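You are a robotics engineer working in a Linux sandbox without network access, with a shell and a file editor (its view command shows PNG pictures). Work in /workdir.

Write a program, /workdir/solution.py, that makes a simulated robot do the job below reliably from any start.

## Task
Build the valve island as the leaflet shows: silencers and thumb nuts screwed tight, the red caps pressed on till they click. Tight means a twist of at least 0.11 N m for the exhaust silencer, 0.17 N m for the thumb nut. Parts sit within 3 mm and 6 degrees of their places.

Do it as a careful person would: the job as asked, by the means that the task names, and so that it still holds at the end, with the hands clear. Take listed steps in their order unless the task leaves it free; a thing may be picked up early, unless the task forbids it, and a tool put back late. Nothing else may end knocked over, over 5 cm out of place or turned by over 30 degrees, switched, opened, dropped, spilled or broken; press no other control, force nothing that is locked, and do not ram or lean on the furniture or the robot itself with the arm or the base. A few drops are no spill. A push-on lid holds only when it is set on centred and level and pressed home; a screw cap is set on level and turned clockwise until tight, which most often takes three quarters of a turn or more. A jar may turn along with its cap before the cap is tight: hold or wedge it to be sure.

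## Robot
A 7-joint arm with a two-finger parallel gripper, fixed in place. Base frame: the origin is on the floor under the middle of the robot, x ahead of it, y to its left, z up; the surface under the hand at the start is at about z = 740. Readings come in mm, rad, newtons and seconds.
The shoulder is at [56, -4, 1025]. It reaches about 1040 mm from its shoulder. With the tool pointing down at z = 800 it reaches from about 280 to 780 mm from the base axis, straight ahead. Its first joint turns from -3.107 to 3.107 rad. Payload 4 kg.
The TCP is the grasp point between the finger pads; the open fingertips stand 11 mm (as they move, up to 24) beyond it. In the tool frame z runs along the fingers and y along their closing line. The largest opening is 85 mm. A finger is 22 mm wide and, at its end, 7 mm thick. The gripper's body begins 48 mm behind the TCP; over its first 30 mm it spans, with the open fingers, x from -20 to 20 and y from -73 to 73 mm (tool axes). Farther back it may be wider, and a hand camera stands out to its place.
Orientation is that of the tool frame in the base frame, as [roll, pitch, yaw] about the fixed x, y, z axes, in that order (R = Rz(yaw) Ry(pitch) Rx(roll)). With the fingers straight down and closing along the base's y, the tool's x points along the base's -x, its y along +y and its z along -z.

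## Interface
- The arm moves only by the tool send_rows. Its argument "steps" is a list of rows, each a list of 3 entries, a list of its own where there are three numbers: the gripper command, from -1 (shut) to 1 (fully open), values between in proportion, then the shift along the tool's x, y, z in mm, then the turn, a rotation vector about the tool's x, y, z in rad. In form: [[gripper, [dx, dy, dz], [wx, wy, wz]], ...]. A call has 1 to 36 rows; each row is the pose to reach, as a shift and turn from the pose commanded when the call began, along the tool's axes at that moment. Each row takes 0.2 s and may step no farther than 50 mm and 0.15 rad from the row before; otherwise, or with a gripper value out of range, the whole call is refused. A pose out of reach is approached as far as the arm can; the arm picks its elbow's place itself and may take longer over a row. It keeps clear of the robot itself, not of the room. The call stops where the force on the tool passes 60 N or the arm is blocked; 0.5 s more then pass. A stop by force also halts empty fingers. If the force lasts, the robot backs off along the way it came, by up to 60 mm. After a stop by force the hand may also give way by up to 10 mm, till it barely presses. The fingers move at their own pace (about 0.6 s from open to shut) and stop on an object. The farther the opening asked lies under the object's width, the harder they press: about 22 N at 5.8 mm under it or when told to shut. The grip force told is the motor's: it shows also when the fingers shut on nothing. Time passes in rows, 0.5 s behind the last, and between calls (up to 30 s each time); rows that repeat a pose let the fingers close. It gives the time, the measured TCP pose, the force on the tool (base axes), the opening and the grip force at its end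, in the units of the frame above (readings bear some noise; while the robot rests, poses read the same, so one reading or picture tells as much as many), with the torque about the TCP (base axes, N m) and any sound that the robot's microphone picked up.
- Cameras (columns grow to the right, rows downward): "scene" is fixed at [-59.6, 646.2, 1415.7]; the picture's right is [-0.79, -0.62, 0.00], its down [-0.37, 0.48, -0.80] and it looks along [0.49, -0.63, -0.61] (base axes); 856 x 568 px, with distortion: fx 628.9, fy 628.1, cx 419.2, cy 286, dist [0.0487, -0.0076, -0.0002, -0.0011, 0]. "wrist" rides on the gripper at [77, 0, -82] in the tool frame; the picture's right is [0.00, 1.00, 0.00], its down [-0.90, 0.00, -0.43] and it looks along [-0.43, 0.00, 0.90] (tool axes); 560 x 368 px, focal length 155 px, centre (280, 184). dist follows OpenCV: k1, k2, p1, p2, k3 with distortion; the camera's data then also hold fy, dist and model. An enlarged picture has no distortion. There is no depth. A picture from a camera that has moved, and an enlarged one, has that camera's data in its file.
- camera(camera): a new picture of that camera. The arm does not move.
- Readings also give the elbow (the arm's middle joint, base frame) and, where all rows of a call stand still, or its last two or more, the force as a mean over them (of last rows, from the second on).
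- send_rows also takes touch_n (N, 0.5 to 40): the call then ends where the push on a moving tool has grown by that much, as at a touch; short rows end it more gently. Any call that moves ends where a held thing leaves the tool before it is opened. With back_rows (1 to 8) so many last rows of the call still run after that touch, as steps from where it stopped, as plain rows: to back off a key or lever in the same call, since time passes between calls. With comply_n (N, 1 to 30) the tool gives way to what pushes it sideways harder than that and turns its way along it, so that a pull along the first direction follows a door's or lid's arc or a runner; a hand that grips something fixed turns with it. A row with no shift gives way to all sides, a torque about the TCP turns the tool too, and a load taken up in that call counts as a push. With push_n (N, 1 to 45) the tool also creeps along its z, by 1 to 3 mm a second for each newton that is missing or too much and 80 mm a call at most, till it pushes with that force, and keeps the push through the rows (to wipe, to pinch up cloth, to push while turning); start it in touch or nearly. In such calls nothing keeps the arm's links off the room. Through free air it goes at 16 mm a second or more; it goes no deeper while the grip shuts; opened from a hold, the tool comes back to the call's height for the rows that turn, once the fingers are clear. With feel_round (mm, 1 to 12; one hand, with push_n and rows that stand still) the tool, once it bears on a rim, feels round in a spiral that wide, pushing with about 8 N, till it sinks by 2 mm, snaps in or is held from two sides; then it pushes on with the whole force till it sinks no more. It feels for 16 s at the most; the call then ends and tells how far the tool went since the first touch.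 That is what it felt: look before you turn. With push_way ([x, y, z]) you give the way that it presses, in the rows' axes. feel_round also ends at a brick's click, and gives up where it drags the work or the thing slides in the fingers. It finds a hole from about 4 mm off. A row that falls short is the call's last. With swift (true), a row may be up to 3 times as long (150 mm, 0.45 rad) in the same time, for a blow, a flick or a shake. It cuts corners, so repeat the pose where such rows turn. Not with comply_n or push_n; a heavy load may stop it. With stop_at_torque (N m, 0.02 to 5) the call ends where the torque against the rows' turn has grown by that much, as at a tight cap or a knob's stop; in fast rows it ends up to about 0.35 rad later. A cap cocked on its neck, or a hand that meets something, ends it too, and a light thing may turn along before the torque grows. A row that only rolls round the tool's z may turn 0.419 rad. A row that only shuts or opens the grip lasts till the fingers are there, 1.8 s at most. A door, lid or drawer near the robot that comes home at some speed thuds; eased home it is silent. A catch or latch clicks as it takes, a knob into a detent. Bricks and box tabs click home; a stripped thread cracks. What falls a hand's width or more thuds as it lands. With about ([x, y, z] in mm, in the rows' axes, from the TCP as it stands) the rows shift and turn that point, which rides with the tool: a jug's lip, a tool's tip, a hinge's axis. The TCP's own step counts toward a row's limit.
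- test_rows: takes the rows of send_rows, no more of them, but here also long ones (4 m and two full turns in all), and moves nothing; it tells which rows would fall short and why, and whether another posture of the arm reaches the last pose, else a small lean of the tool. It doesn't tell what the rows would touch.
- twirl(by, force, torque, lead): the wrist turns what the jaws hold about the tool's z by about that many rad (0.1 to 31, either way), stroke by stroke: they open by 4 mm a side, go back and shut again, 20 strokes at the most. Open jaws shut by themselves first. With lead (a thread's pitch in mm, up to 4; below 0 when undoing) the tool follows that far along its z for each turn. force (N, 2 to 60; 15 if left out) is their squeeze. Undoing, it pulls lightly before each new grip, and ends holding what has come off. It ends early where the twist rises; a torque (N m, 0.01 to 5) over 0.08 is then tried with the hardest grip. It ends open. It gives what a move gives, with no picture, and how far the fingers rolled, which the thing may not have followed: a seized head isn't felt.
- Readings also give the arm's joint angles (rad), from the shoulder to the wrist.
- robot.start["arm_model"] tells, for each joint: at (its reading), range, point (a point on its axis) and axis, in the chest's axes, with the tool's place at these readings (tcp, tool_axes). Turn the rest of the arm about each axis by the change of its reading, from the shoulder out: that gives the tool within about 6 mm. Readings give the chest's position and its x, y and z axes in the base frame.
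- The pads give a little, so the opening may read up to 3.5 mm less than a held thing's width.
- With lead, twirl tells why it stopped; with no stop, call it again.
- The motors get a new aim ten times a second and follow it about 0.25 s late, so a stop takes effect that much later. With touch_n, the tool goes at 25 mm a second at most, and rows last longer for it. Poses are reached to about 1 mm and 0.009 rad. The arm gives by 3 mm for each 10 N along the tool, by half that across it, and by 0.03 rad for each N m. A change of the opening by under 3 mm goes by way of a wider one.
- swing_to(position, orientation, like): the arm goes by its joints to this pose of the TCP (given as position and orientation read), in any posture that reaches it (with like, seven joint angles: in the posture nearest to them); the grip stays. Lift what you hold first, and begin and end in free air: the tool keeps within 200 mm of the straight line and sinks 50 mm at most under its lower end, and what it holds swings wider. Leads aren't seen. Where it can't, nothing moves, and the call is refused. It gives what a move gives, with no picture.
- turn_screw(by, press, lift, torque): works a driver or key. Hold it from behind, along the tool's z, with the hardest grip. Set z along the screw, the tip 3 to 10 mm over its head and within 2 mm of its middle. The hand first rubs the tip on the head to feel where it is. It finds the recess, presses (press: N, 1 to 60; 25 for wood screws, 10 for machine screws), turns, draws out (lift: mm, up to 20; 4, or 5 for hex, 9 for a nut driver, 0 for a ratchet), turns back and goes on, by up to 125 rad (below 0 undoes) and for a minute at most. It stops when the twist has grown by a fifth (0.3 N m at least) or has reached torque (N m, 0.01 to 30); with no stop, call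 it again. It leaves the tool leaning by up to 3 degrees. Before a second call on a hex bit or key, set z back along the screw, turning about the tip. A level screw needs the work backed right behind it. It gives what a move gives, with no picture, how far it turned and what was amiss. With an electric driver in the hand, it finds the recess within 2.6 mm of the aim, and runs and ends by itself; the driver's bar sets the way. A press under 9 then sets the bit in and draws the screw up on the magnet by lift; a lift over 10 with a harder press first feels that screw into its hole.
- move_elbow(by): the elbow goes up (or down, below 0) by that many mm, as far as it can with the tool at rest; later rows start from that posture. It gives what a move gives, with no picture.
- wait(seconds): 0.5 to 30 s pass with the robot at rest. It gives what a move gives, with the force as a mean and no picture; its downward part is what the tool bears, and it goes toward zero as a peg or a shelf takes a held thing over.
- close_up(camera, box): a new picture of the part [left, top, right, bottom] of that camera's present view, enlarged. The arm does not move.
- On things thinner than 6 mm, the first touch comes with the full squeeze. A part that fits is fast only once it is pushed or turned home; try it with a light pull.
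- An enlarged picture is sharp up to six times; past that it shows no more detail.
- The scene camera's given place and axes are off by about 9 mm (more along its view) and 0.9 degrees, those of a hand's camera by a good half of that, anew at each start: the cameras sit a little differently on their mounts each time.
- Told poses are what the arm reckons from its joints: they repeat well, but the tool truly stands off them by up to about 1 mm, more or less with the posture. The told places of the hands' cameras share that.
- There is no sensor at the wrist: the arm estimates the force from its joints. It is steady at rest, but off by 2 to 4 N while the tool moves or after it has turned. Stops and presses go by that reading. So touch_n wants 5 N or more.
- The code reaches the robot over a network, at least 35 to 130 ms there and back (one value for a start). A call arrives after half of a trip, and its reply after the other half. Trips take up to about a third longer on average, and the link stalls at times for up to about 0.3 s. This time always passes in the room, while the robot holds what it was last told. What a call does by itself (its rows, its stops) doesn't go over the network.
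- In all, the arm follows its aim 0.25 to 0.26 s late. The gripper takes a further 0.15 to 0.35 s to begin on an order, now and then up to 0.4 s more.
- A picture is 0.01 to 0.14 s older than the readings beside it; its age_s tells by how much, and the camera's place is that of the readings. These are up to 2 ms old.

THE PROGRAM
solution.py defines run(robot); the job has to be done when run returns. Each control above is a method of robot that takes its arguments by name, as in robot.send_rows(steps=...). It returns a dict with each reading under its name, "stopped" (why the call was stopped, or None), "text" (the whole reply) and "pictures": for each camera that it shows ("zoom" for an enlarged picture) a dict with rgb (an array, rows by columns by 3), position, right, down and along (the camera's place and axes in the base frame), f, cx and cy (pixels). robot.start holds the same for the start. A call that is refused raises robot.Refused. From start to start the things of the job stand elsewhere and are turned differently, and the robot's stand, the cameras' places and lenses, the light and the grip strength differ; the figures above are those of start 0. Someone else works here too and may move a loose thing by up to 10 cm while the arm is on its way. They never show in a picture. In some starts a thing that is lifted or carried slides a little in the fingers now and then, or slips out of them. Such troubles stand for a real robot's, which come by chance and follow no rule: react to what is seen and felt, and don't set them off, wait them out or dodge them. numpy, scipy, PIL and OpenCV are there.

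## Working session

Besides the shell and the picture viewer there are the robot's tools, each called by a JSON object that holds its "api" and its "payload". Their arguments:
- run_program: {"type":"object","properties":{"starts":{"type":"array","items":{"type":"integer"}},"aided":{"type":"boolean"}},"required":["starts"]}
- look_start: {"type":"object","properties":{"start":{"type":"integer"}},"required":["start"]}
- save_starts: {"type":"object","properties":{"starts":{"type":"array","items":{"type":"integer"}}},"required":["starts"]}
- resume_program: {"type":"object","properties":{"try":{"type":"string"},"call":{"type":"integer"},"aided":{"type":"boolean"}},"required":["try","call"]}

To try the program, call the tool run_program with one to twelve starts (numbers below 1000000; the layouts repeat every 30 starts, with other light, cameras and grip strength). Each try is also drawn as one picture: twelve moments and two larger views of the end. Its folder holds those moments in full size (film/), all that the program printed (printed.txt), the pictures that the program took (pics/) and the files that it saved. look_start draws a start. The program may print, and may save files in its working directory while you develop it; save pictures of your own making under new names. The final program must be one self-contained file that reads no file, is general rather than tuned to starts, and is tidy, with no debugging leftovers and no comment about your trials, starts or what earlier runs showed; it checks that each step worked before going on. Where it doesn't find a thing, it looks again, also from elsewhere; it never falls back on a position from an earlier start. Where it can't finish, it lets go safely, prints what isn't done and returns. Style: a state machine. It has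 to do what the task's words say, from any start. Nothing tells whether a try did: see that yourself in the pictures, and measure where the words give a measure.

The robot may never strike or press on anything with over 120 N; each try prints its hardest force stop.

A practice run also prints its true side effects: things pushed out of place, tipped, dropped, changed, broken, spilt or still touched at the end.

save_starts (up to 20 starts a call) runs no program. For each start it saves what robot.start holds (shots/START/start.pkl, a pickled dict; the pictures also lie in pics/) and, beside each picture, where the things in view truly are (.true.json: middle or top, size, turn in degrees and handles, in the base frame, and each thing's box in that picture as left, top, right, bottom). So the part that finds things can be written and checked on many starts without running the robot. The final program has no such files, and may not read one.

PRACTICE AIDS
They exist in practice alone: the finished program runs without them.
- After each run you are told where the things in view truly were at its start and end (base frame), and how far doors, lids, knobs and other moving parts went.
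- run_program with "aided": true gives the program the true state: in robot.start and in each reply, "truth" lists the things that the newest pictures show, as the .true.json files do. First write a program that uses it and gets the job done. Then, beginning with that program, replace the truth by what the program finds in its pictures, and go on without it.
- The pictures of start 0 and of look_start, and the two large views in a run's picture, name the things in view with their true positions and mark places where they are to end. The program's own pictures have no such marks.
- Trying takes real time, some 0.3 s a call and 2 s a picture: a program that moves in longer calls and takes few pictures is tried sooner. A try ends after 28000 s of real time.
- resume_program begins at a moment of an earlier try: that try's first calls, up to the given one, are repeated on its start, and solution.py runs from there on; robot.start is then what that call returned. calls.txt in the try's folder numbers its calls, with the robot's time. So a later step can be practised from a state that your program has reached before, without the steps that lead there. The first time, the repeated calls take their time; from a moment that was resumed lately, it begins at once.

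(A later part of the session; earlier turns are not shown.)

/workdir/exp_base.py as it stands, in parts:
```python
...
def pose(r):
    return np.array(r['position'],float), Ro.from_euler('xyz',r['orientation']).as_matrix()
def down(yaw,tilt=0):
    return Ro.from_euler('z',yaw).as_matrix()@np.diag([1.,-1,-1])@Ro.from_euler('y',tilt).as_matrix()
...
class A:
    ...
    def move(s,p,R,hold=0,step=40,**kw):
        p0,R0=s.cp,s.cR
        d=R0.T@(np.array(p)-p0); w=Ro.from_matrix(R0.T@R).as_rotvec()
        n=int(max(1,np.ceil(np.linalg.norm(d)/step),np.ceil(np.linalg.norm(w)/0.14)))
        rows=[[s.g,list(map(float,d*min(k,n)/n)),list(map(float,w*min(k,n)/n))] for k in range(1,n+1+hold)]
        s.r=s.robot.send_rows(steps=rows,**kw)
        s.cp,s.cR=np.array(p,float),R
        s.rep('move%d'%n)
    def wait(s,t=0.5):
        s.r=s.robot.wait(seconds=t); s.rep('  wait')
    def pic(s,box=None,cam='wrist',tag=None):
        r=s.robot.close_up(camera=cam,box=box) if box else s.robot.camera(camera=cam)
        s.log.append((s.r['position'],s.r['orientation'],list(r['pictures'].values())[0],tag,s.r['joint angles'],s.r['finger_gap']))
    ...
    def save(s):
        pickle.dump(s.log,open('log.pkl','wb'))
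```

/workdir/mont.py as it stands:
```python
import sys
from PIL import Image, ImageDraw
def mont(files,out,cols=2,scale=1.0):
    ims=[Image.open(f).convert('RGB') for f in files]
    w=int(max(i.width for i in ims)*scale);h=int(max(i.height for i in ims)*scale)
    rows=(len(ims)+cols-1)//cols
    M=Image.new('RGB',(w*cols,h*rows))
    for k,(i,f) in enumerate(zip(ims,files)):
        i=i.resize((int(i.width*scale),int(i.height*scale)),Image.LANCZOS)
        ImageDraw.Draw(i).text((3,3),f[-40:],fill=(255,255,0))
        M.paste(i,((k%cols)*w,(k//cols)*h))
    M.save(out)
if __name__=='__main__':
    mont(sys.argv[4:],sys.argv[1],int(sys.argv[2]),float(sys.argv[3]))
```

View /workdir/tmp/a.png

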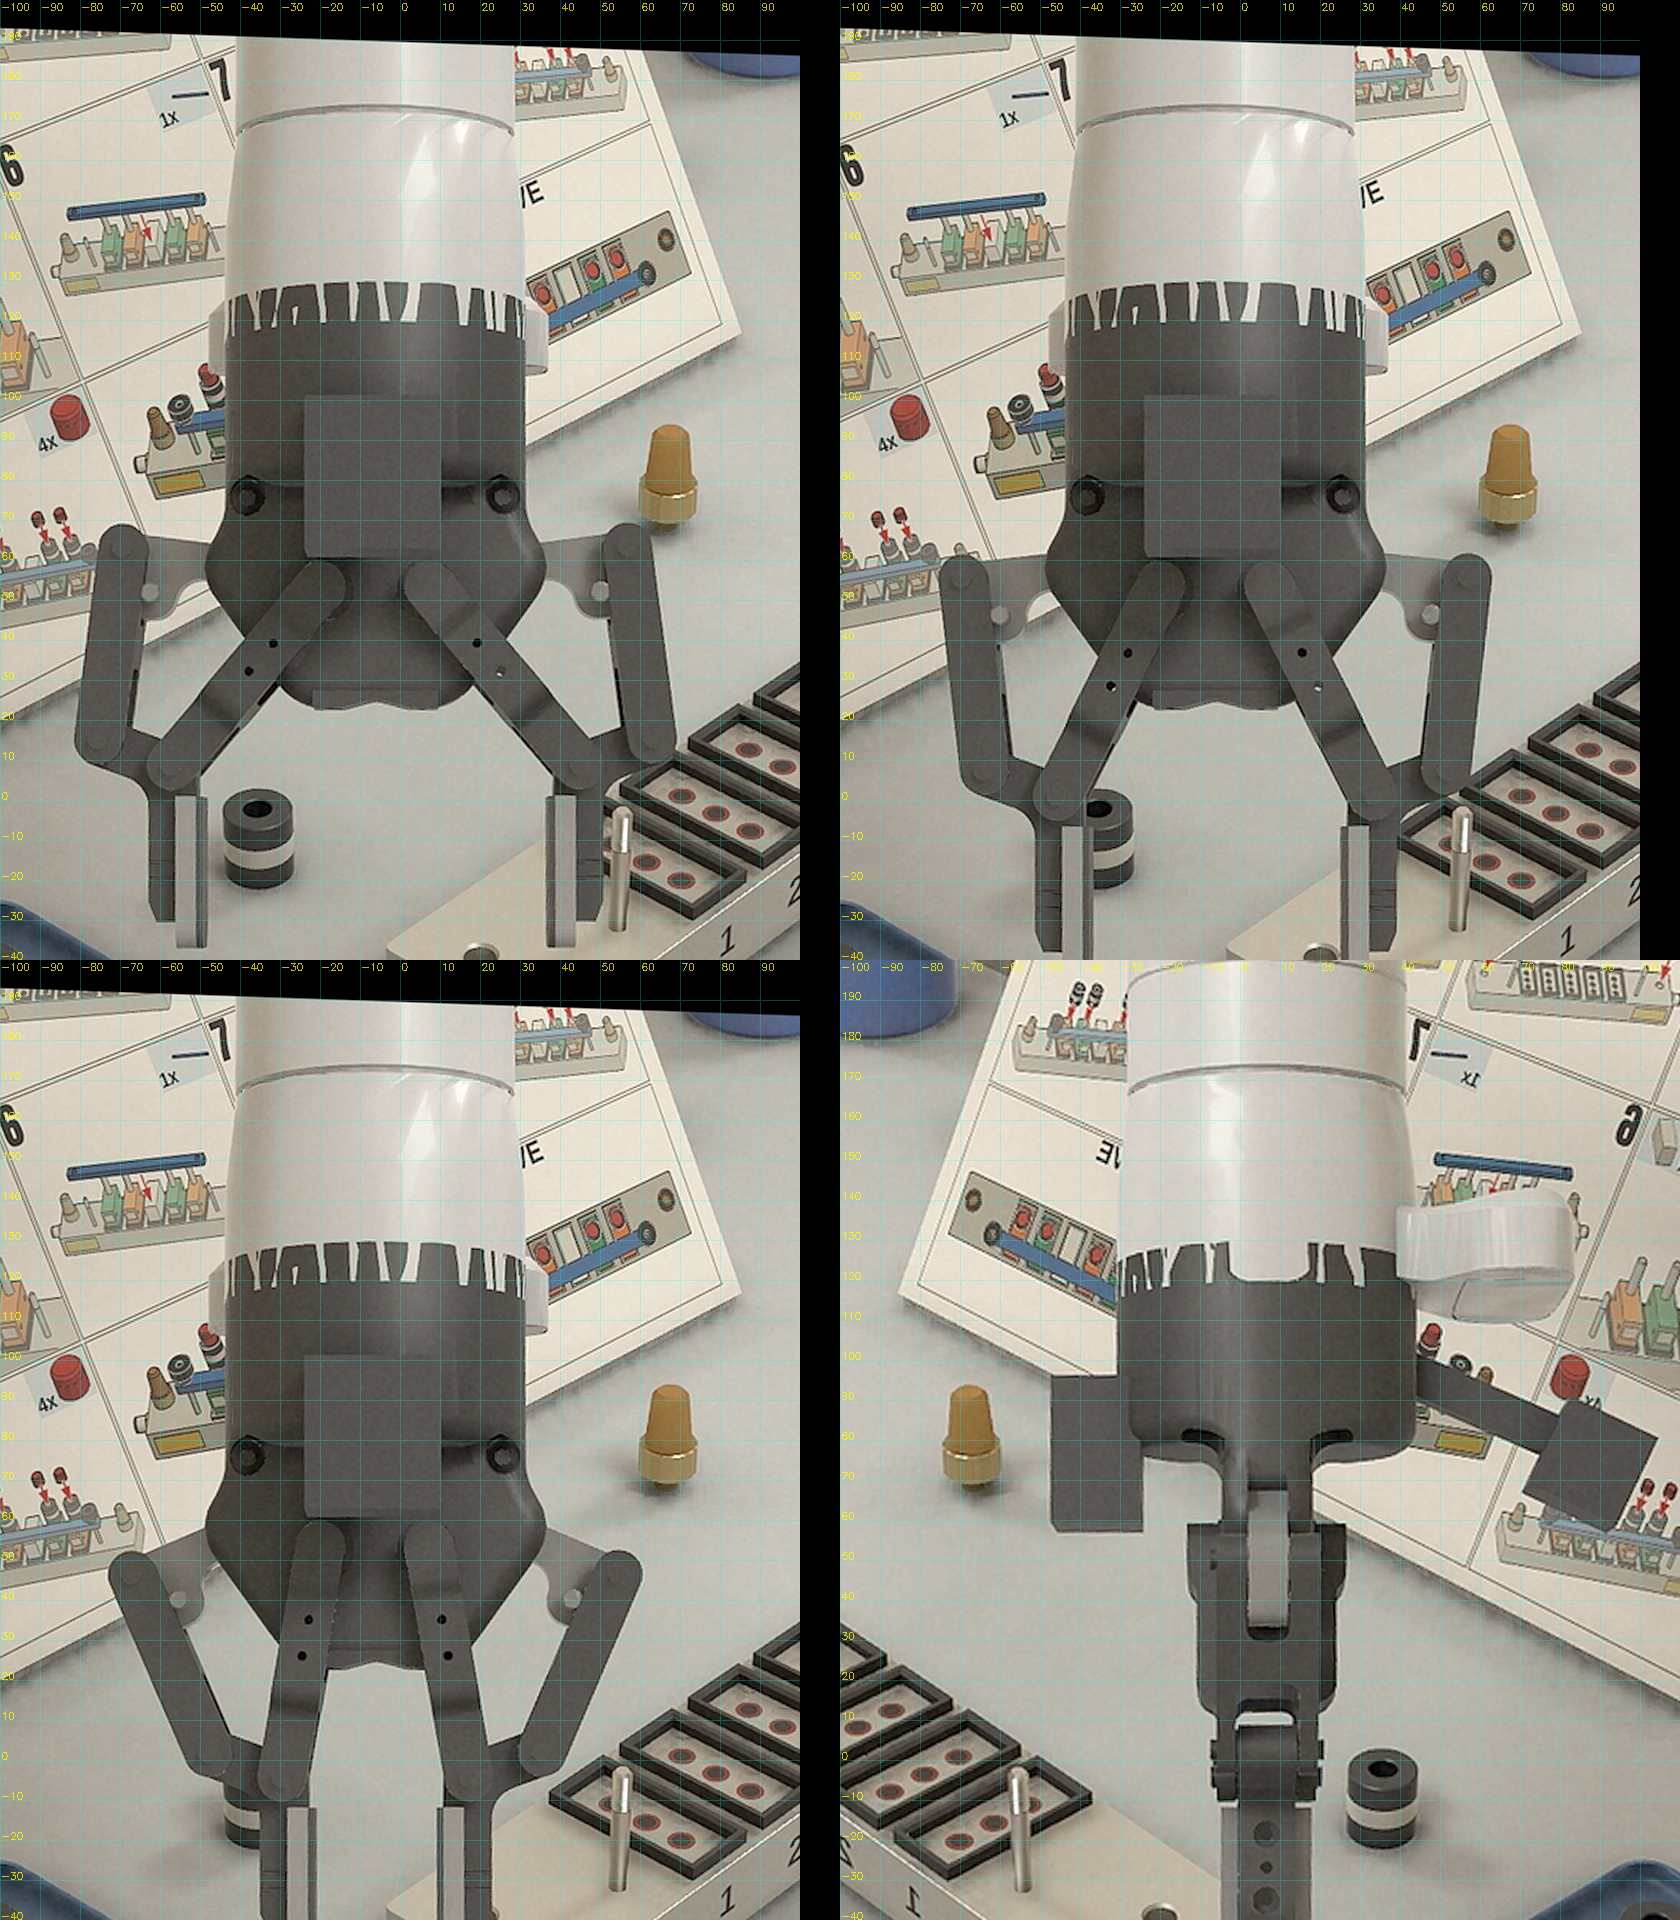

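View /workdir/tmp/b.png

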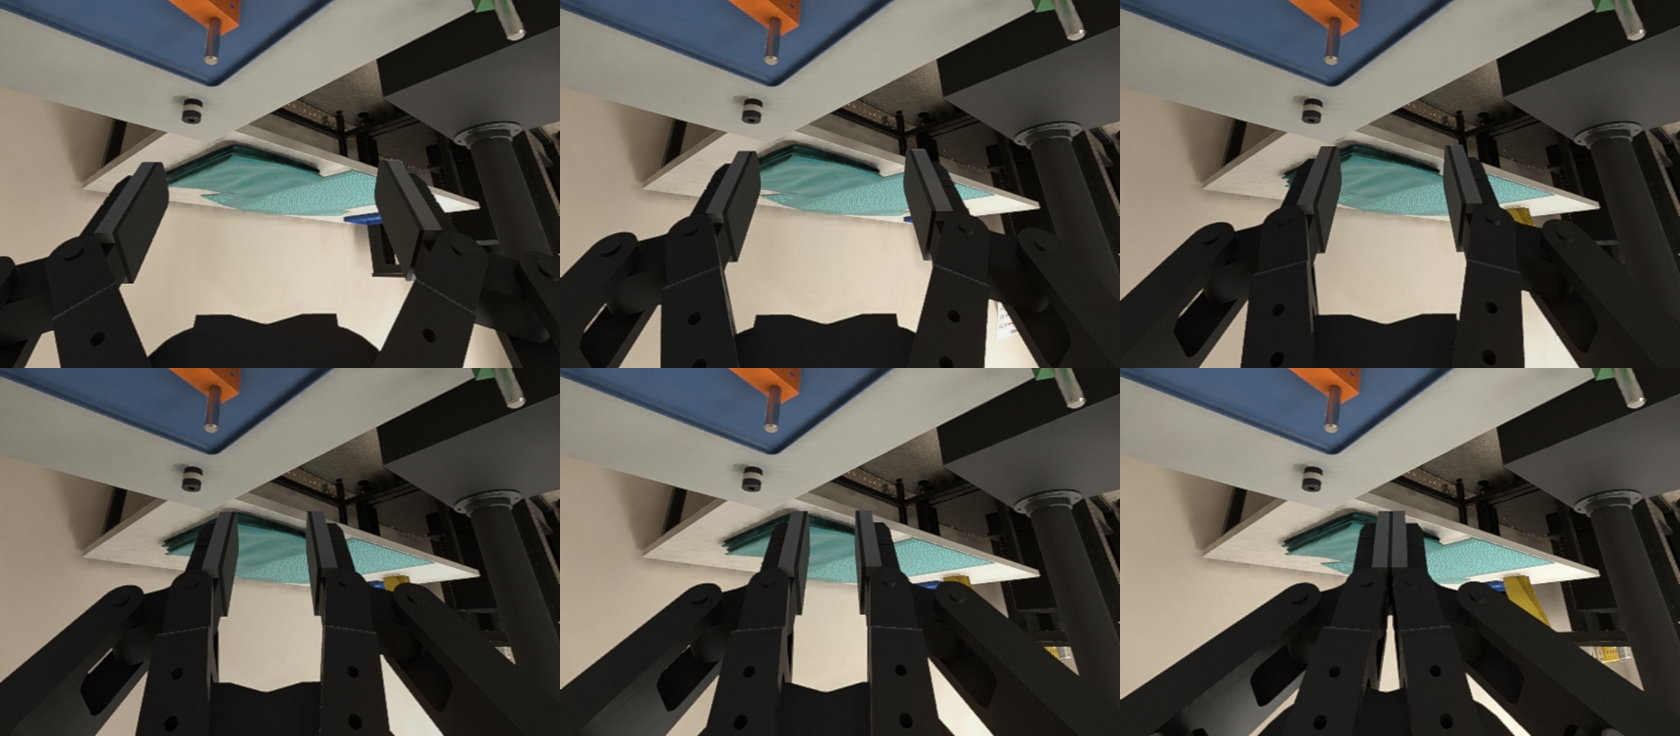

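```bash
cd /workdir; cat >> exp_base.py <<'EOF'
def tip(g): return 24.3-57.15+np.sqrt(57.15**2-(g/2-5.3)**2)
BIAS=np.array([.6,0,-.15]); MO=np.array([465.63,-112.39,770.])-BIAS; MA=0.0026-np.pi/2
def man(x,y,z): return MO+Ro.from_euler('z',MA).apply([x,y,z])
def txt(r): print('    ',' | '.join(l for l in r['text'].split('\n') if not l.startswith(('chest','elbow','joint'))))
class B(A):
    def rep(s,tag):
        p1,R1=pose(s.r)
        if np.linalg.norm(p1-s.cp)>2 or Ro.from_matrix(R1@s.cR.T).magnitude()>.015: s.cp,s.cR=p1,R1
    def gap(s,g,n=5):
        s.g=g/42.5-1; s.r=s.robot.send_rows(steps=[[s.g,[0,0,0],[0,0,0]]]*n)
    def fine(s,p,R):
        s.move(p,R,hold=2)
        for i in range(3):
            p1,R1=pose(s.r); e=p-p1
            print('   fine',e.round(2),Ro.from_matrix(R@R1.T).as_rotvec().round(4))
            if np.hypot(*e[:2])<.3: break
            s.move(s.cp+e,s.cR,hold=2)
    def over(s,P,yaw,z=900):
        p,R=pose(s.r); y0=np.arctan2(R[1,0],R[0,0]); s.move([p[0],p[1],z],down(y0),step=30)
        if abs(yaw-y0)>2.5: s.move([(p[0]+P[0])/2,(p[1]+P[1])/2,z],down((yaw+y0)/2))
        s.move([P[0],P[1],z],down(yaw))
        if abs(s.r['joint angles'][2])>.3: s.r=s.robot.move_elbow(by=200)
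    def pick(s,P,yaw,w,h):
        s.g=(w+12)/42.5-1; s.over(P,yaw); p=np.array(P,float)+[0,0,h+tip(w)]
        s.fine(p+[0,0,25],down(yaw)); s.move(s.cp-[0,0,25],s.cR,step=8,hold=1); s.gap(0); txt(s.r)
    def inhand(s,tag): s.pic([210,150,350,242],tag=tag)
    def touch(s,d,n=6,step=2.,**kw):
        s.move(s.cp-[0,0,d],s.cR,step=step,touch_n=n,**kw); txt(s.r); s.cp[2]=s.r['position'][2]
    def push(s,f,n=8,**kw):
        s.r=s.robot.send_rows(steps=[[s.g,[0,0,0],[0,0,0]]]*n,push_n=f,**kw); txt(s.r); s.cp,s.cR=pose(s.r)
EOF
cat exp_base.py > solution.py; cat >> solution.py <<'EOF'
def run(robot):
    a=B(robot)
    for P,x,tq in (((350.44-.6,-84.42,740),-140,0.16),((618,-243,740),140,0.25)):
        a.pick(P,0,22,11); a.over(man(x,8,0),0); T=man(x,8,11+tip(22)); print('T',T)
        a.fine(T+[0,0,6],down(0)); a.inhand('sil'); a.touch(18); a.inhand('sil')
        a.push(6); 
        for k in range(3):
            a.r=robot.twirl(by=25,force=15,torque=tq,lead=1.0); txt(a.r); a.cp,a.cR=pose(a.r); a.inhand('sil')
            if 'twist' in a.r['text'] or 'tight' in a.r['text']: break
        a.gap(34)
    for P,yaw,x in (((286,63,740),58,-70),((412,207,744),79,-35),((392,-499,740),6,0)):
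        y=np.radians(yaw); a.pick(P,y,52,10)
        a.over(man(x,0,0),MA); T=man(x,0,10+tip(52)); print('T',T)
        a.fine(T+[0,0,10],down(MA)); a.inhand('valve'); a.touch(14); a.inhand('valve'); a.gap(62)
    a.over(a.cp,MA); a.pic([140,30,420,214])
    a.save()
EOF
```

```text
(no output)
```

{"api": "run_program", "payload": {"starts": [0]}}

```text
start 0: the program ran to its end; ended at 398 s after 107 calls; force stops 0; side effects: none; picture: runs/007_start0/film.png
truly, at the start (base frame, mm): green air valve middle [286.0, 63.0, 771.0], turned 58.0 degrees; solenoid coil middle [583.0, 130.0, 756.0], turned 28.0 degrees; green air valve middle [533.0, 179.0, 775.0], turned -114.0 degrees; solenoid coil middle [552.0, 409.0, 752.0], turned -54.0 degrees; orange air valve middle [412.0, 207.0, 775.0], turned 79.0 degrees; solenoid coil middle [582.0, 14.0, 752.0], turned 86.0 degrees; orange air valve middle [355.0, -7.0, 771.0], turned -43.0 degrees; solenoid coil middle [326.0, 382.0, 752.0], turned -115.0 degrees; blanking block middle [392.0, -499.0, 754.0], turned 6.0 degrees; clamp bar middle [508.0, -410.0, 760.0], turned -59.0 degrees; coil cap middle [611.0, 202.0, 750.0], turned -82.0 degrees; coil cap middle [610.0, 249.0, 750.0], turned 105.0 degrees; coil cap middle [759.0, 137.0, 746.0], turned 176.0 degrees; coil cap middle [627.0, 383.0, 746.0], turned -83.0 degrees; exhaust silencer middle [618.0, -243.0, 761.0], turned -159.0 degrees; thumb nut middle [482.0, -617.0, 749.0], turned -120.0 degrees
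truly, at the end (base frame, mm): green air valve middle [465.0, -43.0, 802.0], turned -90.0 degrees; solenoid coil middle [583.0, 130.0, 756.0], turned 28.0 degrees; green air valve middle [533.0, 179.0, 775.0], turned -114.0 degrees; solenoid coil middle [552.0, 409.0, 752.0], turned -54.0 degrees; orange air valve middle [465.0, -78.0, 802.0], turned -90.0 degrees; solenoid coil middle [582.0, 14.0, 752.0], turned 86.0 degrees; orange air valve middle [355.0, -7.0, 771.0], turned -43.0 degrees; solenoid coil middle [326.0, 382.0, 752.0], turned -115.0 degrees; blanking block middle [466.0, -113.0, 785.0], turned -90.0 degrees; clamp bar middle [508.0, -410.0, 760.0], turned -59.0 degrees; coil cap middle [612.0, 202.0, 750.0], turned -82.0 degrees; coil cap middle [610.0, 249.0, 750.0], turned 105.0 degrees; coil cap middle [759.0, 137.0, 746.0], turned 176.0 degrees; coil cap middle [627.0, 383.0, 746.0], turned -83.0 degrees; exhaust silencer middle [474.0, -253.0, 784.0], turned -159.0 degrees; thumb nut middle [482.0, -617.0, 749.0], turned -120.0 degrees
 clock: 323.4 | position: [286.1, 62.8, 771.0] | orientation: [-3.14, 0.002, 1.012] | contact_force: [-0.9, 0.2, 1.0] | mean force: [-0.79, 0.15, 1.05] | moment: [0.07, -0.27, -0.02] | finger_gap: 52.1 | finger_force: 21.5
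T [464.848  -42.3902 800.5694]
   fine [0.55 0.01 0.17] [-0.002  -0.0006 -0.0022]
   fine [-0.55 -0.69 -0.73] [-0.002   0.0016 -0.0022]
   fine [-0.35  0.71 -0.33] [-0.002   0.0016 -0.0022]
     clock: 337.0 | position: [464.9, -42.0, 801.9] | orientation: [3.141, 0.002, -1.566] | contact_force: [-0.1, -0.2, 1.2] | moment: [0.0, -0.01, -0.12] | finger_gap: 52.1 | finger_force: 22.0 | stopped in row 7: the force on the tool changed by as much as was asked; the commanded pose now lies on the row's line, as far along as the tool got
   fine [-0.2   0.2   0.82] [ 0.0018 -0.001   0.0048]
     clock: 353.2 | position: [412.6, 206.8, 774.1] | orientation: [-3.14, 0.002, 1.375] | contact_force: [0.3, 0.4, -0.3] | mean force: [0.31, 0.38, -0.07] | moment: [-0.03, 0.01, -0.26] | finger_gap: 52.1 | finger_force: 22.0
T [464.939  -77.3901 800.5694]
   fine [ 0.14  0.31 -0.33] [-0.002   0.0004  0.0058]
   fine [ 0.04  0.31 -0.53] [-0.002   0.0004  0.0078]
   fine [ 0.14 -0.29  0.37] [0.     0.0016 0.0058]
     clock: 367.4 | position: [465.6, -77.3, 807.0] | orientation: [3.142, 0.002, -1.574] | contact_force: [0.7, 0.0, 0.8] | moment: [-0.03, 0.14, 0.0] | finger_gap: 52.1 | finger_force: 22.0 | stopped in row 4: the force on the tool changed by as much as was asked; the commanded pose now lies on the row's line, as far along as the tool got
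   fine [ 0.3   0.4  -0.98] [ 0.0014  0.0022 -0.0003]
   fine [-0.5  -0.3  -0.08] [ 0.0014  0.0022 -0.0003]
   fine [ 0.3   0.5  -0.28] [ 0.0014  0.0022 -0.0003]
     clock: 382.5 | position: [391.9, -498.6, 770.0] | orientation: [3.14, 0.0, 0.103] | contact_force: [2.6, 0.2, -0.1] | mean force: [2.6, 0.17, 0.0] | moment: [-0.06, 0.47, -0.13] | finger_gap: 52.1 | finger_force: 22.0
T [ 465.03   -112.39    800.5694]
   fine [ 0.63 -0.19 -0.13] [ 0.004  -0.0036 -0.0042]
   fine [ 0.53 -0.19 -0.23] [ 0.004  -0.0036 -0.0042]
   fine [0.13 0.81 0.17] [ 0.004  -0.0036 -0.0042]
     clock: 393.7 | position: [466.3, -112.0, 803.9] | orientation: [3.138, -0.004, -1.564] | contact_force: [-0.9, -0.3, 1.3] | moment: [0.05, -0.06, 0.07] | finger_gap: 52.1 | finger_force: 21.9 | stopped in row 6: the force on the tool changed by as much as was asked; the commanded pose now lies on the row's line, as far along as the tool got
```

```bash
cd /workdir; head -34 runs/007_start0/printed.txt | cut -c1-520; python3 mont.py tmp/a.png 4 0.8 $(ls runs/007_start0/pics/*zoom.png)
```

```text
   fine [ 0.14 -0.72 -0.28] [ 0.0036 -0.004  -0.002 ]
   fine [-0.56  0.78  0.12] [ 0.0036 -0.004  -0.002 ]
   fine [ 0.04 -0.12  0.02] [ 0.0036 -0.002  -0.002 ]
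     clock: 16.2 | position: [349.2, -84.4, 774.6] | orientation: [-3.14, -0.004, 0.002] | contact_force: [3.6, 0.1, -2.2] | mean force: [3.51, 0.17, -2.13] | moment: [-0.21, 0.97, -0.25] | finger_gap: 22.0 | finger_force: 21.7
T [472.666   27.6303 805.165 ]
   fine [0.17 0.03 0.27] [-0.0004 -0.002   0.    ]
     clock: 24.0 | position: [472.4, 27.4, 800.8] | orientation: [3.142, 0.002, 0.0] | contact_force: [0.8, 0.5, 0.2] | moment: [-0.09, 0.13, -0.03] | finger_gap: 22.0 | finger_force: 21.8 | stopped in row 7: the force on the tool changed by as much as was asked; the commanded pose now lies on the row's line, as far along as the tool got
     clock: 26.2 | position: [472.4, 27.4, 800.7] | orientation: [3.142, 0.0, 0.0] | contact_force: [-0.5, 0.2, 4.7] | mean force: [-0.61, 0.27, 5.37] | moment: [-0.07, 0.14, -0.04] | finger_gap: 22.0 | finger_force: 22.5
     clock: 87.9 | position: [473.2, 27.2, 798.6] | orientation: [3.138, 0.003, 2.613] | contact_force: [-4.7, 0.7, 1.9] | mean force: [-4.73, 0.63, 1.93] | moment: [0.15, -1.28, 0.25] | finger_gap: 33.8 | finger_force: 0.0 | fingers rolled: 16.232 | strokes: 6
     clock: 113.1 | position: [473.0, 27.7, 798.7] | orientation: [-3.138, 0.007, -2.304] | contact_force: [-2.3, 0.6, 1.0] | mean force: [-2.34, 0.4, 0.98] | moment: [0.1, -0.53, 0.22] | finger_gap: 33.4 | finger_force: 0.0 | fingers rolled: 2.496 | strokes: 3 | stopped: the twist at the wrist rose to the torque asked for
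   fine [0.5  0.1  1.12] [-0.0016 -0.002   0.003 ]
   fine [0.3  0.1  0.02] [-0.0016 -0.002   0.003 ]
   fine [0.3  0.1  0.12] [-0.0016 -0.002   0.003 ]
     clock: 128.6 | position: [618.6, -242.5, 775.6] | orientation: [-3.14, 0.002, -0.003] | contact_force: [0.0, -0.4, 0.7] | mean force: [-0.08, -0.31, 0.55] | moment: [0.08, -0.03, -0.03] | finger_gap: 21.7 | finger_force: 21.9
T [ 473.394  -252.3687  805.165 ]
   fine [ 0.59 -0.07  1.17] [-0.0016 -0.002   0.003 ]
   fine [-0.11 -0.97 -0.23] [-0.0016 -0.002   0.003 ]
   fine [0.29 0.43 0.07] [-0.0016 -0.002   0.003 ]
     clock: 138.5 | position: [473.6, -252.7, 804.5] | orientation: [-3.14, 0.002, -0.003] | contact_force: [-0.3, 0.8, 0.9] | moment: [-0.18, 0.03, -0.02] | finger_gap: 21.7 | finger_force: 22.0 | stopped in row 6: the force on the tool changed by as much as was asked; the commanded pose now lies on the row's line, as far along as the tool got
     clock: 140.7 | position: [473.4, -252.4, 801.7] | orientation: [-3.14, 0.002, -0.002] | contact_force: [-2.1, 1.7, 7.0] | mean force: [-1.38, 1.43, 4.3] | moment: [-0.13, -0.02, -0.01] | finger_gap: 21.7 | finger_force: 22.2
     clock: 203.2 | position: [473.9, -252.9, 798.5] | orientation: [-3.135, 0.002, 2.085] | contact_force: [-5.8, 0.2, 2.9] | mean force: [-5.72, 0.25, 2.8] | moment: [0.35, -1.46, 0.39] | finger_gap: 33.4 | finger_force: 0.1 | fingers rolled: 16.755 | strokes: 6
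     clock: 262.7 | position: [473.9, -252.9, 799.3] | orientation: [-3.141, 0.0, 2.088] | contact_force: [-4.7, 0.3, 2.8] | mean force: [-5.05, 0.32, 2.78] | moment: [0.2, -1.4, 0.17] | finger_gap: 32.7 | finger_force: 0.1 | fingers rolled: 9.617 | strokes: 5
     clock: 304.7 | position: [474.6, -252.5, 799.7] | orientation: [-3.138, 0.005, -2.728] | contact_force: [-2.6, 0.6, 2.3] | mean force: [-2.61, 0.56, 2.37] | moment: [-0.04, -0.73, 0.17] | finger_gap: 33.1 | finger_force: 0.1 | fingers rolled: 4.608 | strokes: 4 | stopped: it turns too hard, or the strokes slip, at about 0.23 N m
   fine [ 0.4  -0.3  -0.18] [-0.0014  0.0016  0.0003]
   fine [-1.    0.   -0.48] [-0.0014  0.0016  0.0003]
   fine [ 0.2  -0.3   0.62] [-0.0014  0.0016  0.0003]
     clock: 323.4 | position: [286.1, 62.8, 771.0] | orientation: [-3.14, 0.002, 1.012] | contact_force: [-0.9, 0.2, 1.0] | mean force: [-0.79, 0.15, 1.05] | moment: [0.07, -0.27, -0.02] | finger_gap: 52.1 | finger_force: 21.5
T [464.848  -42.3902 800.5694]
   fine [0.55 0.01 0.17] [-0.002  -0.0006 -0.0022]
   fine [-0.55 -0.69 -0.73] [-0.002   0.0016 -0.0022]
   fine [-0.35  0.71 -0.33] [-0.002   0.0016 -0.0022]
     clock: 337.0 | position: [464.9, -42.0, 801.9] | orientation: [3.141, 0.002, -1.566] | contact_force: [-0.1, -0.2, 1.2] | moment: [0.0, -0.01, -0.12] | finger_gap: 52.1 | finger_force: 22.0 | stopped in row 7: the force on the tool changed by as much as was asked; the commanded pose now lies on the row's line, as far along as the tool got
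   fine [-0.2   0.2   0.82] [ 0.0018 -0.001   0.0048]
     clock: 353.2 | position: [412.6, 206.8, 774.1] | orientation: [-3.14, 0.002, 1.375] | contact_force: [0.3, 0.4, -0.3] | mean force: [0.31, 0.38, -0.07] | moment: [-0.03, 0.01, -0.26] | finger_gap: 52.1 | finger_force: 22.0
```

View /workdir/tmp/a.png

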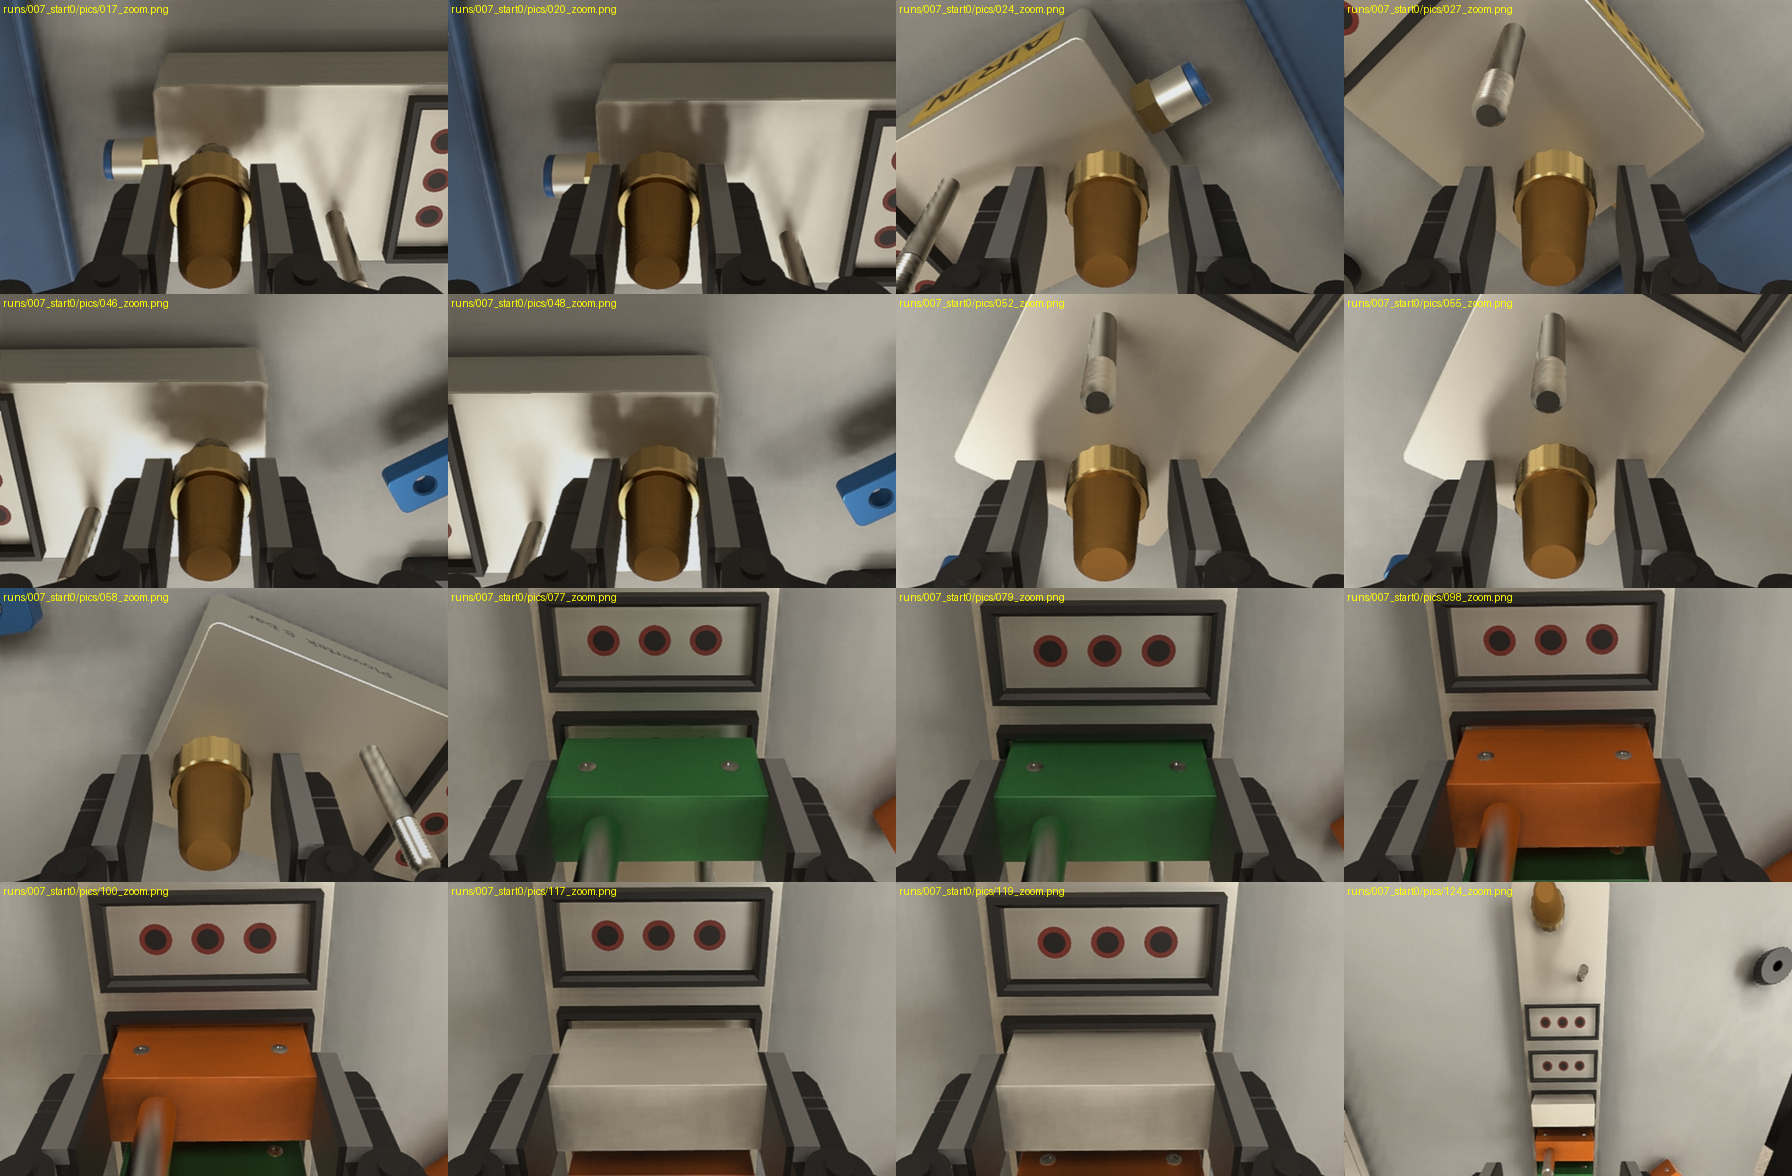

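```bash
cd /workdir; tail -2 runs/007_start0/calls.txt; cat exp_base.py > solution.py; cat >> solution.py <<'EOF'
def run(robot):
    t0=time.time()
    a=B(robot); a.wait(); a.cp,a.cR=pose(a.r); MO[2]=771
    for P,yaw,x in (((533,179,744),-114,35),((355,-7,740),-43,70)):
        y=np.radians(yaw); a.pick(P,y,52,10)
        a.over(man(x,0,0),MA); T=man(x,0,10+tip(52)); print('T',T)
        a.fine(T+[0,0,10],down(MA)); a.touch(14); a.push(10,feel_round=2); a.inhand('valve'); a.gap(62)
    y=np.radians(-58.5); a.pick((508,-409.5,756),y,16,2); a.over(man(0,-14,0),MA); T=man(0,-14,28+2+tip(16)); print('T',T)
    a.fine(T+[0,0,22],down(MA)); a.pic(tag='bar'); a.inhand('bar'); a.pic([210,0,350,92],tag='bar'); a.touch(26); a.push(8,feel_round=3); a.pic(tag='bar'); a.gap(26)
    print('real',time.time()-t0)
    for P,x in (((296.3,-221.8,740),-101),((482,-617,740),101)):
        if x>0: 
            a.g=0; a.over((420,-500,0),-1.0); R=Ro.from_rotvec(.3*np.array([-.82,-.57,0])).as_matrix()@down(-.97)
            p=np.array([482,-617,740+14.])-R[:,2]*17; a.move(p+[0,0,40],R); a.move(p,R,step=8,hold=1); a.gap(0); txt(a.r); a.move(p+[0,0,100],R); a.move([400,-250,880],R); q=np.array([297,-222,740+14.])-R[:,2]*17; a.move(q+[0,0,10],R); a.touch(12); a.gap(42); a.move(q+[0,0,50],R); P=(297,-222,740)
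        a.pick(P,0,25,9); a.over(man(x,-14,0),0); T=man(x,-14,44+9+tip(25)); print('T',T)
        a.fine(T+[0,0,6],down(0)); a.inhand('nut'); a.touch(18); a.inhand('nut')
        a.push(6); a.push(8,feel_round=2)
        for k in range(4):
            a.r=robot.twirl(by=30,force=15,torque=0.22,lead=1.0); txt(a.r); a.cp,a.cR=pose(a.r); a.inhand('nut'); print('real',time.time()-t0)
            if a.r['stopped']: break
        a.gap(36)
    for P,x in (((582,14.4,740),-70),((583,130,744),-35)):
        a.pick(P,0,23,12); a.over(man(x,14,0),MA); T=man(x,14,28+12+tip(23)); print('T',T)
        a.fine(T+[0,0,40],down(MA)); a.inhand('coil'); a.touch(44); a.push(8,feel_round=2); a.inhand('coil'); a.gap(30)
    for P,x in (((611.6,202.3,744),-70),((610,249,744),-35)):
        a.pick(P,0,17,6); a.over(man(x,14,0),MA); T=man(x,14,53+6+tip(17)); print('T',T)
        a.fine(T+[0,0,14],down(MA)); a.inhand('cap'); a.touch(18)
        for f in (6,10,15,20,25,30): a.push(f); a.inhand('cap')
        a.gap(26)
    a.over(a.cp,MA); a.pic([140,30,420,214]); a.over(man(0,0,0),0); a.pic([140,30,420,214]); a.over(man(0,-200,0),0); a.pic([370,215,520,315],cam='scene')
    a.save(); print('real',time.time()-t0)
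EOF
```

```text
106 397.8 s send_rows
107 397.9 s close_up
```

{"api": "resume_program", "payload": {"try": "007_start0", "call": 107}}

```text
start 0: the program ran to its end; ended at 1066 s after 215 calls; force stops 0; side effects: none; picture: runs/008_start0/film.png
truly, at the start (base frame, mm): green air valve middle [286.0, 63.0, 771.0], turned 58.0 degrees; solenoid coil middle [583.0, 130.0, 756.0], turned 28.0 degrees; green air valve middle [533.0, 179.0, 775.0], turned -114.0 degrees; solenoid coil middle [552.0, 409.0, 752.0], turned -54.0 degrees; orange air valve middle [412.0, 207.0, 775.0], turned 79.0 degrees; solenoid coil middle [582.0, 14.0, 752.0], turned 86.0 degrees; orange air valve middle [355.0, -7.0, 771.0], turned -43.0 degrees; solenoid coil middle [326.0, 382.0, 752.0], turned -115.0 degrees; blanking block middle [392.0, -499.0, 754.0], turned 6.0 degrees; clamp bar middle [508.0, -410.0, 760.0], turned -59.0 degrees; coil cap middle [611.0, 202.0, 750.0], turned -82.0 degrees; coil cap middle [610.0, 249.0, 750.0], turned 105.0 degrees; coil cap middle [759.0, 137.0, 746.0], turned 176.0 degrees; coil cap middle [627.0, 383.0, 746.0], turned -83.0 degrees; exhaust silencer middle [618.0, -243.0, 761.0], turned -159.0 degrees; thumb nut middle [482.0, -617.0, 749.0], turned -120.0 degrees
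truly, at the end (base frame, mm): green air valve middle [464.0, -42.0, 802.0], turned -89.0 degrees; solenoid coil middle [477.0, -77.0, 811.0], turned -68.0 degrees; green air valve middle [465.0, -147.0, 802.0], turned -90.0 degrees; solenoid coil middle [552.0, 409.0, 752.0], turned -54.0 degrees; orange air valve middle [465.0, -77.0, 802.0], turned -90.0 degrees; solenoid coil middle [477.0, -42.0, 811.0], turned -4.0 degrees; orange air valve middle [465.0, -182.0, 802.0], turned -89.0 degrees; solenoid coil middle [326.0, 382.0, 752.0], turned -115.0 degrees; blanking block middle [465.0, -112.0, 785.0], turned -90.0 degrees; clamp bar middle [435.0, -108.0, 822.0], turned -99.0 degrees; coil cap middle [681.0, -119.0, 746.0], turned -87.0 degrees; coil cap middle [478.0, -77.0, 831.0], turned 22.0 degrees; coil cap middle [759.0, 137.0, 746.0], turned 176.0 degrees; coil cap middle [627.0, 383.0, 746.0], turned -83.0 degrees; exhaust silencer middle [474.0, -252.0, 784.0], turned -159.0 degrees; thumb nut middle [491.0, -210.0, 784.0], turned 75.0 degrees
16.7 | finger_force: 21.8
     clock: 1018.6 | position: [478.7, -46.4, 848.0] | orientation: [3.137, -0.002, -1.569] | contact_force: [-7.4, -5.5, 30.0] | mean force: [-7.22, -5.51, 29.17] | moment: [0.03, 0.67, 0.11] | finger_gap: 16.7 | finger_force: 21.6
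   fine [0.6  0.   0.81] [ 0.0016 -0.002  -0.002 ]
   fine [-0.1  -0.3   0.11] [ 0.0016 -0.002  -0.002 ]
   fine [-0.1  -0.3   0.01] [ 0.0016 -0.002  -0.002 ]
     clock: 1034.5 | position: [610.2, 248.6, 775.1] | orientation: [3.142, 0.0, 0.002] | contact_force: [1.7, 1.3, 2.0] | mean force: [1.6, 1.1, 1.52] | moment: [-0.09, 0.53, -0.02] | finger_gap: 16.7 | finger_force: 22.0
T [478.939  -77.3537 854.2103]
   fine [-0.26  0.05  0.61] [ 0.002  -0.0036 -0.0012]
     clock: 1042.1 | position: [480.1, -77.3, 864.1] | orientation: [3.138, -0.002, -1.567] | contact_force: [-0.9, 0.3, 0.5] | moment: [-0.04, -0.05, -0.07] | finger_gap: 16.7 | finger_force: 21.5 | stopped in row 5: the force on the tool changed by as much as was asked; the commanded pose now lies on the row's line, as far along as the tool got
     clock: 1044.3 | position: [479.9, -77.2, 863.8] | orientation: [-3.138, -0.001, -1.567] | contact_force: [-0.4, 0.3, 5.6] | mean force: [-0.65, 0.31, 5.33] | moment: [-0.06, -0.04, -0.03] | finger_gap: 16.7 | finger_force: 22.4
     clock: 1046.5 | position: [480.2, -77.3, 863.7] | orientation: [-3.138, -0.001, -1.567] | contact_force: [-1.3, 0.5, 9.7] | mean force: [-1.76, 0.52, 9.65] | moment: [-0.06, -0.05, -0.01] | finger_gap: 16.7 | finger_force: 22.0
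     clock: 1048.7 | position: [480.9, -78.0, 863.0] | orientation: [-3.136, -0.001, -1.567] | contact_force: [-1.9, 0.2, 14.9] | mean force: [-1.79, 0.3, 14.2] | moment: [-0.04, 0.04, 0.01] | finger_gap: 16.7 | finger_force: 22.1
     clock: 1050.9 | position: [479.5, -77.3, 851.4] | orientation: [3.141, -0.002, -1.568] | contact_force: [-2.9, 0.0, 7.9] | mean force: [-1.93, -0.61, 14.5] | moment: [0.01, -0.03, 0.01] | finger_gap: 16.7 | finger_force: 21.8 | heard: snap
     clock: 1053.1 | position: [478.4, -76.8, 847.9] | orientation: [-3.141, 0.0, -1.569] | contact_force: [-7.7, 2.2, 24.3] | mean force: [-7.13, 1.82, 21.98] | moment: [-0.01, 0.06, -0.04] | finger_gap: 16.7 | finger_force: 22.0
     clock: 1055.3 | position: [478.5, -76.9, 847.8] | orientation: [3.14, 0.0, -1.569] | contact_force: [-9.1, 2.3, 30.0] | mean force: [-8.95, 2.28, 29.65] | moment: [0.01, 0.14, -0.02] | finger_gap: 16.7 | finger_force: 21.2
real 1036.9986398220062
```

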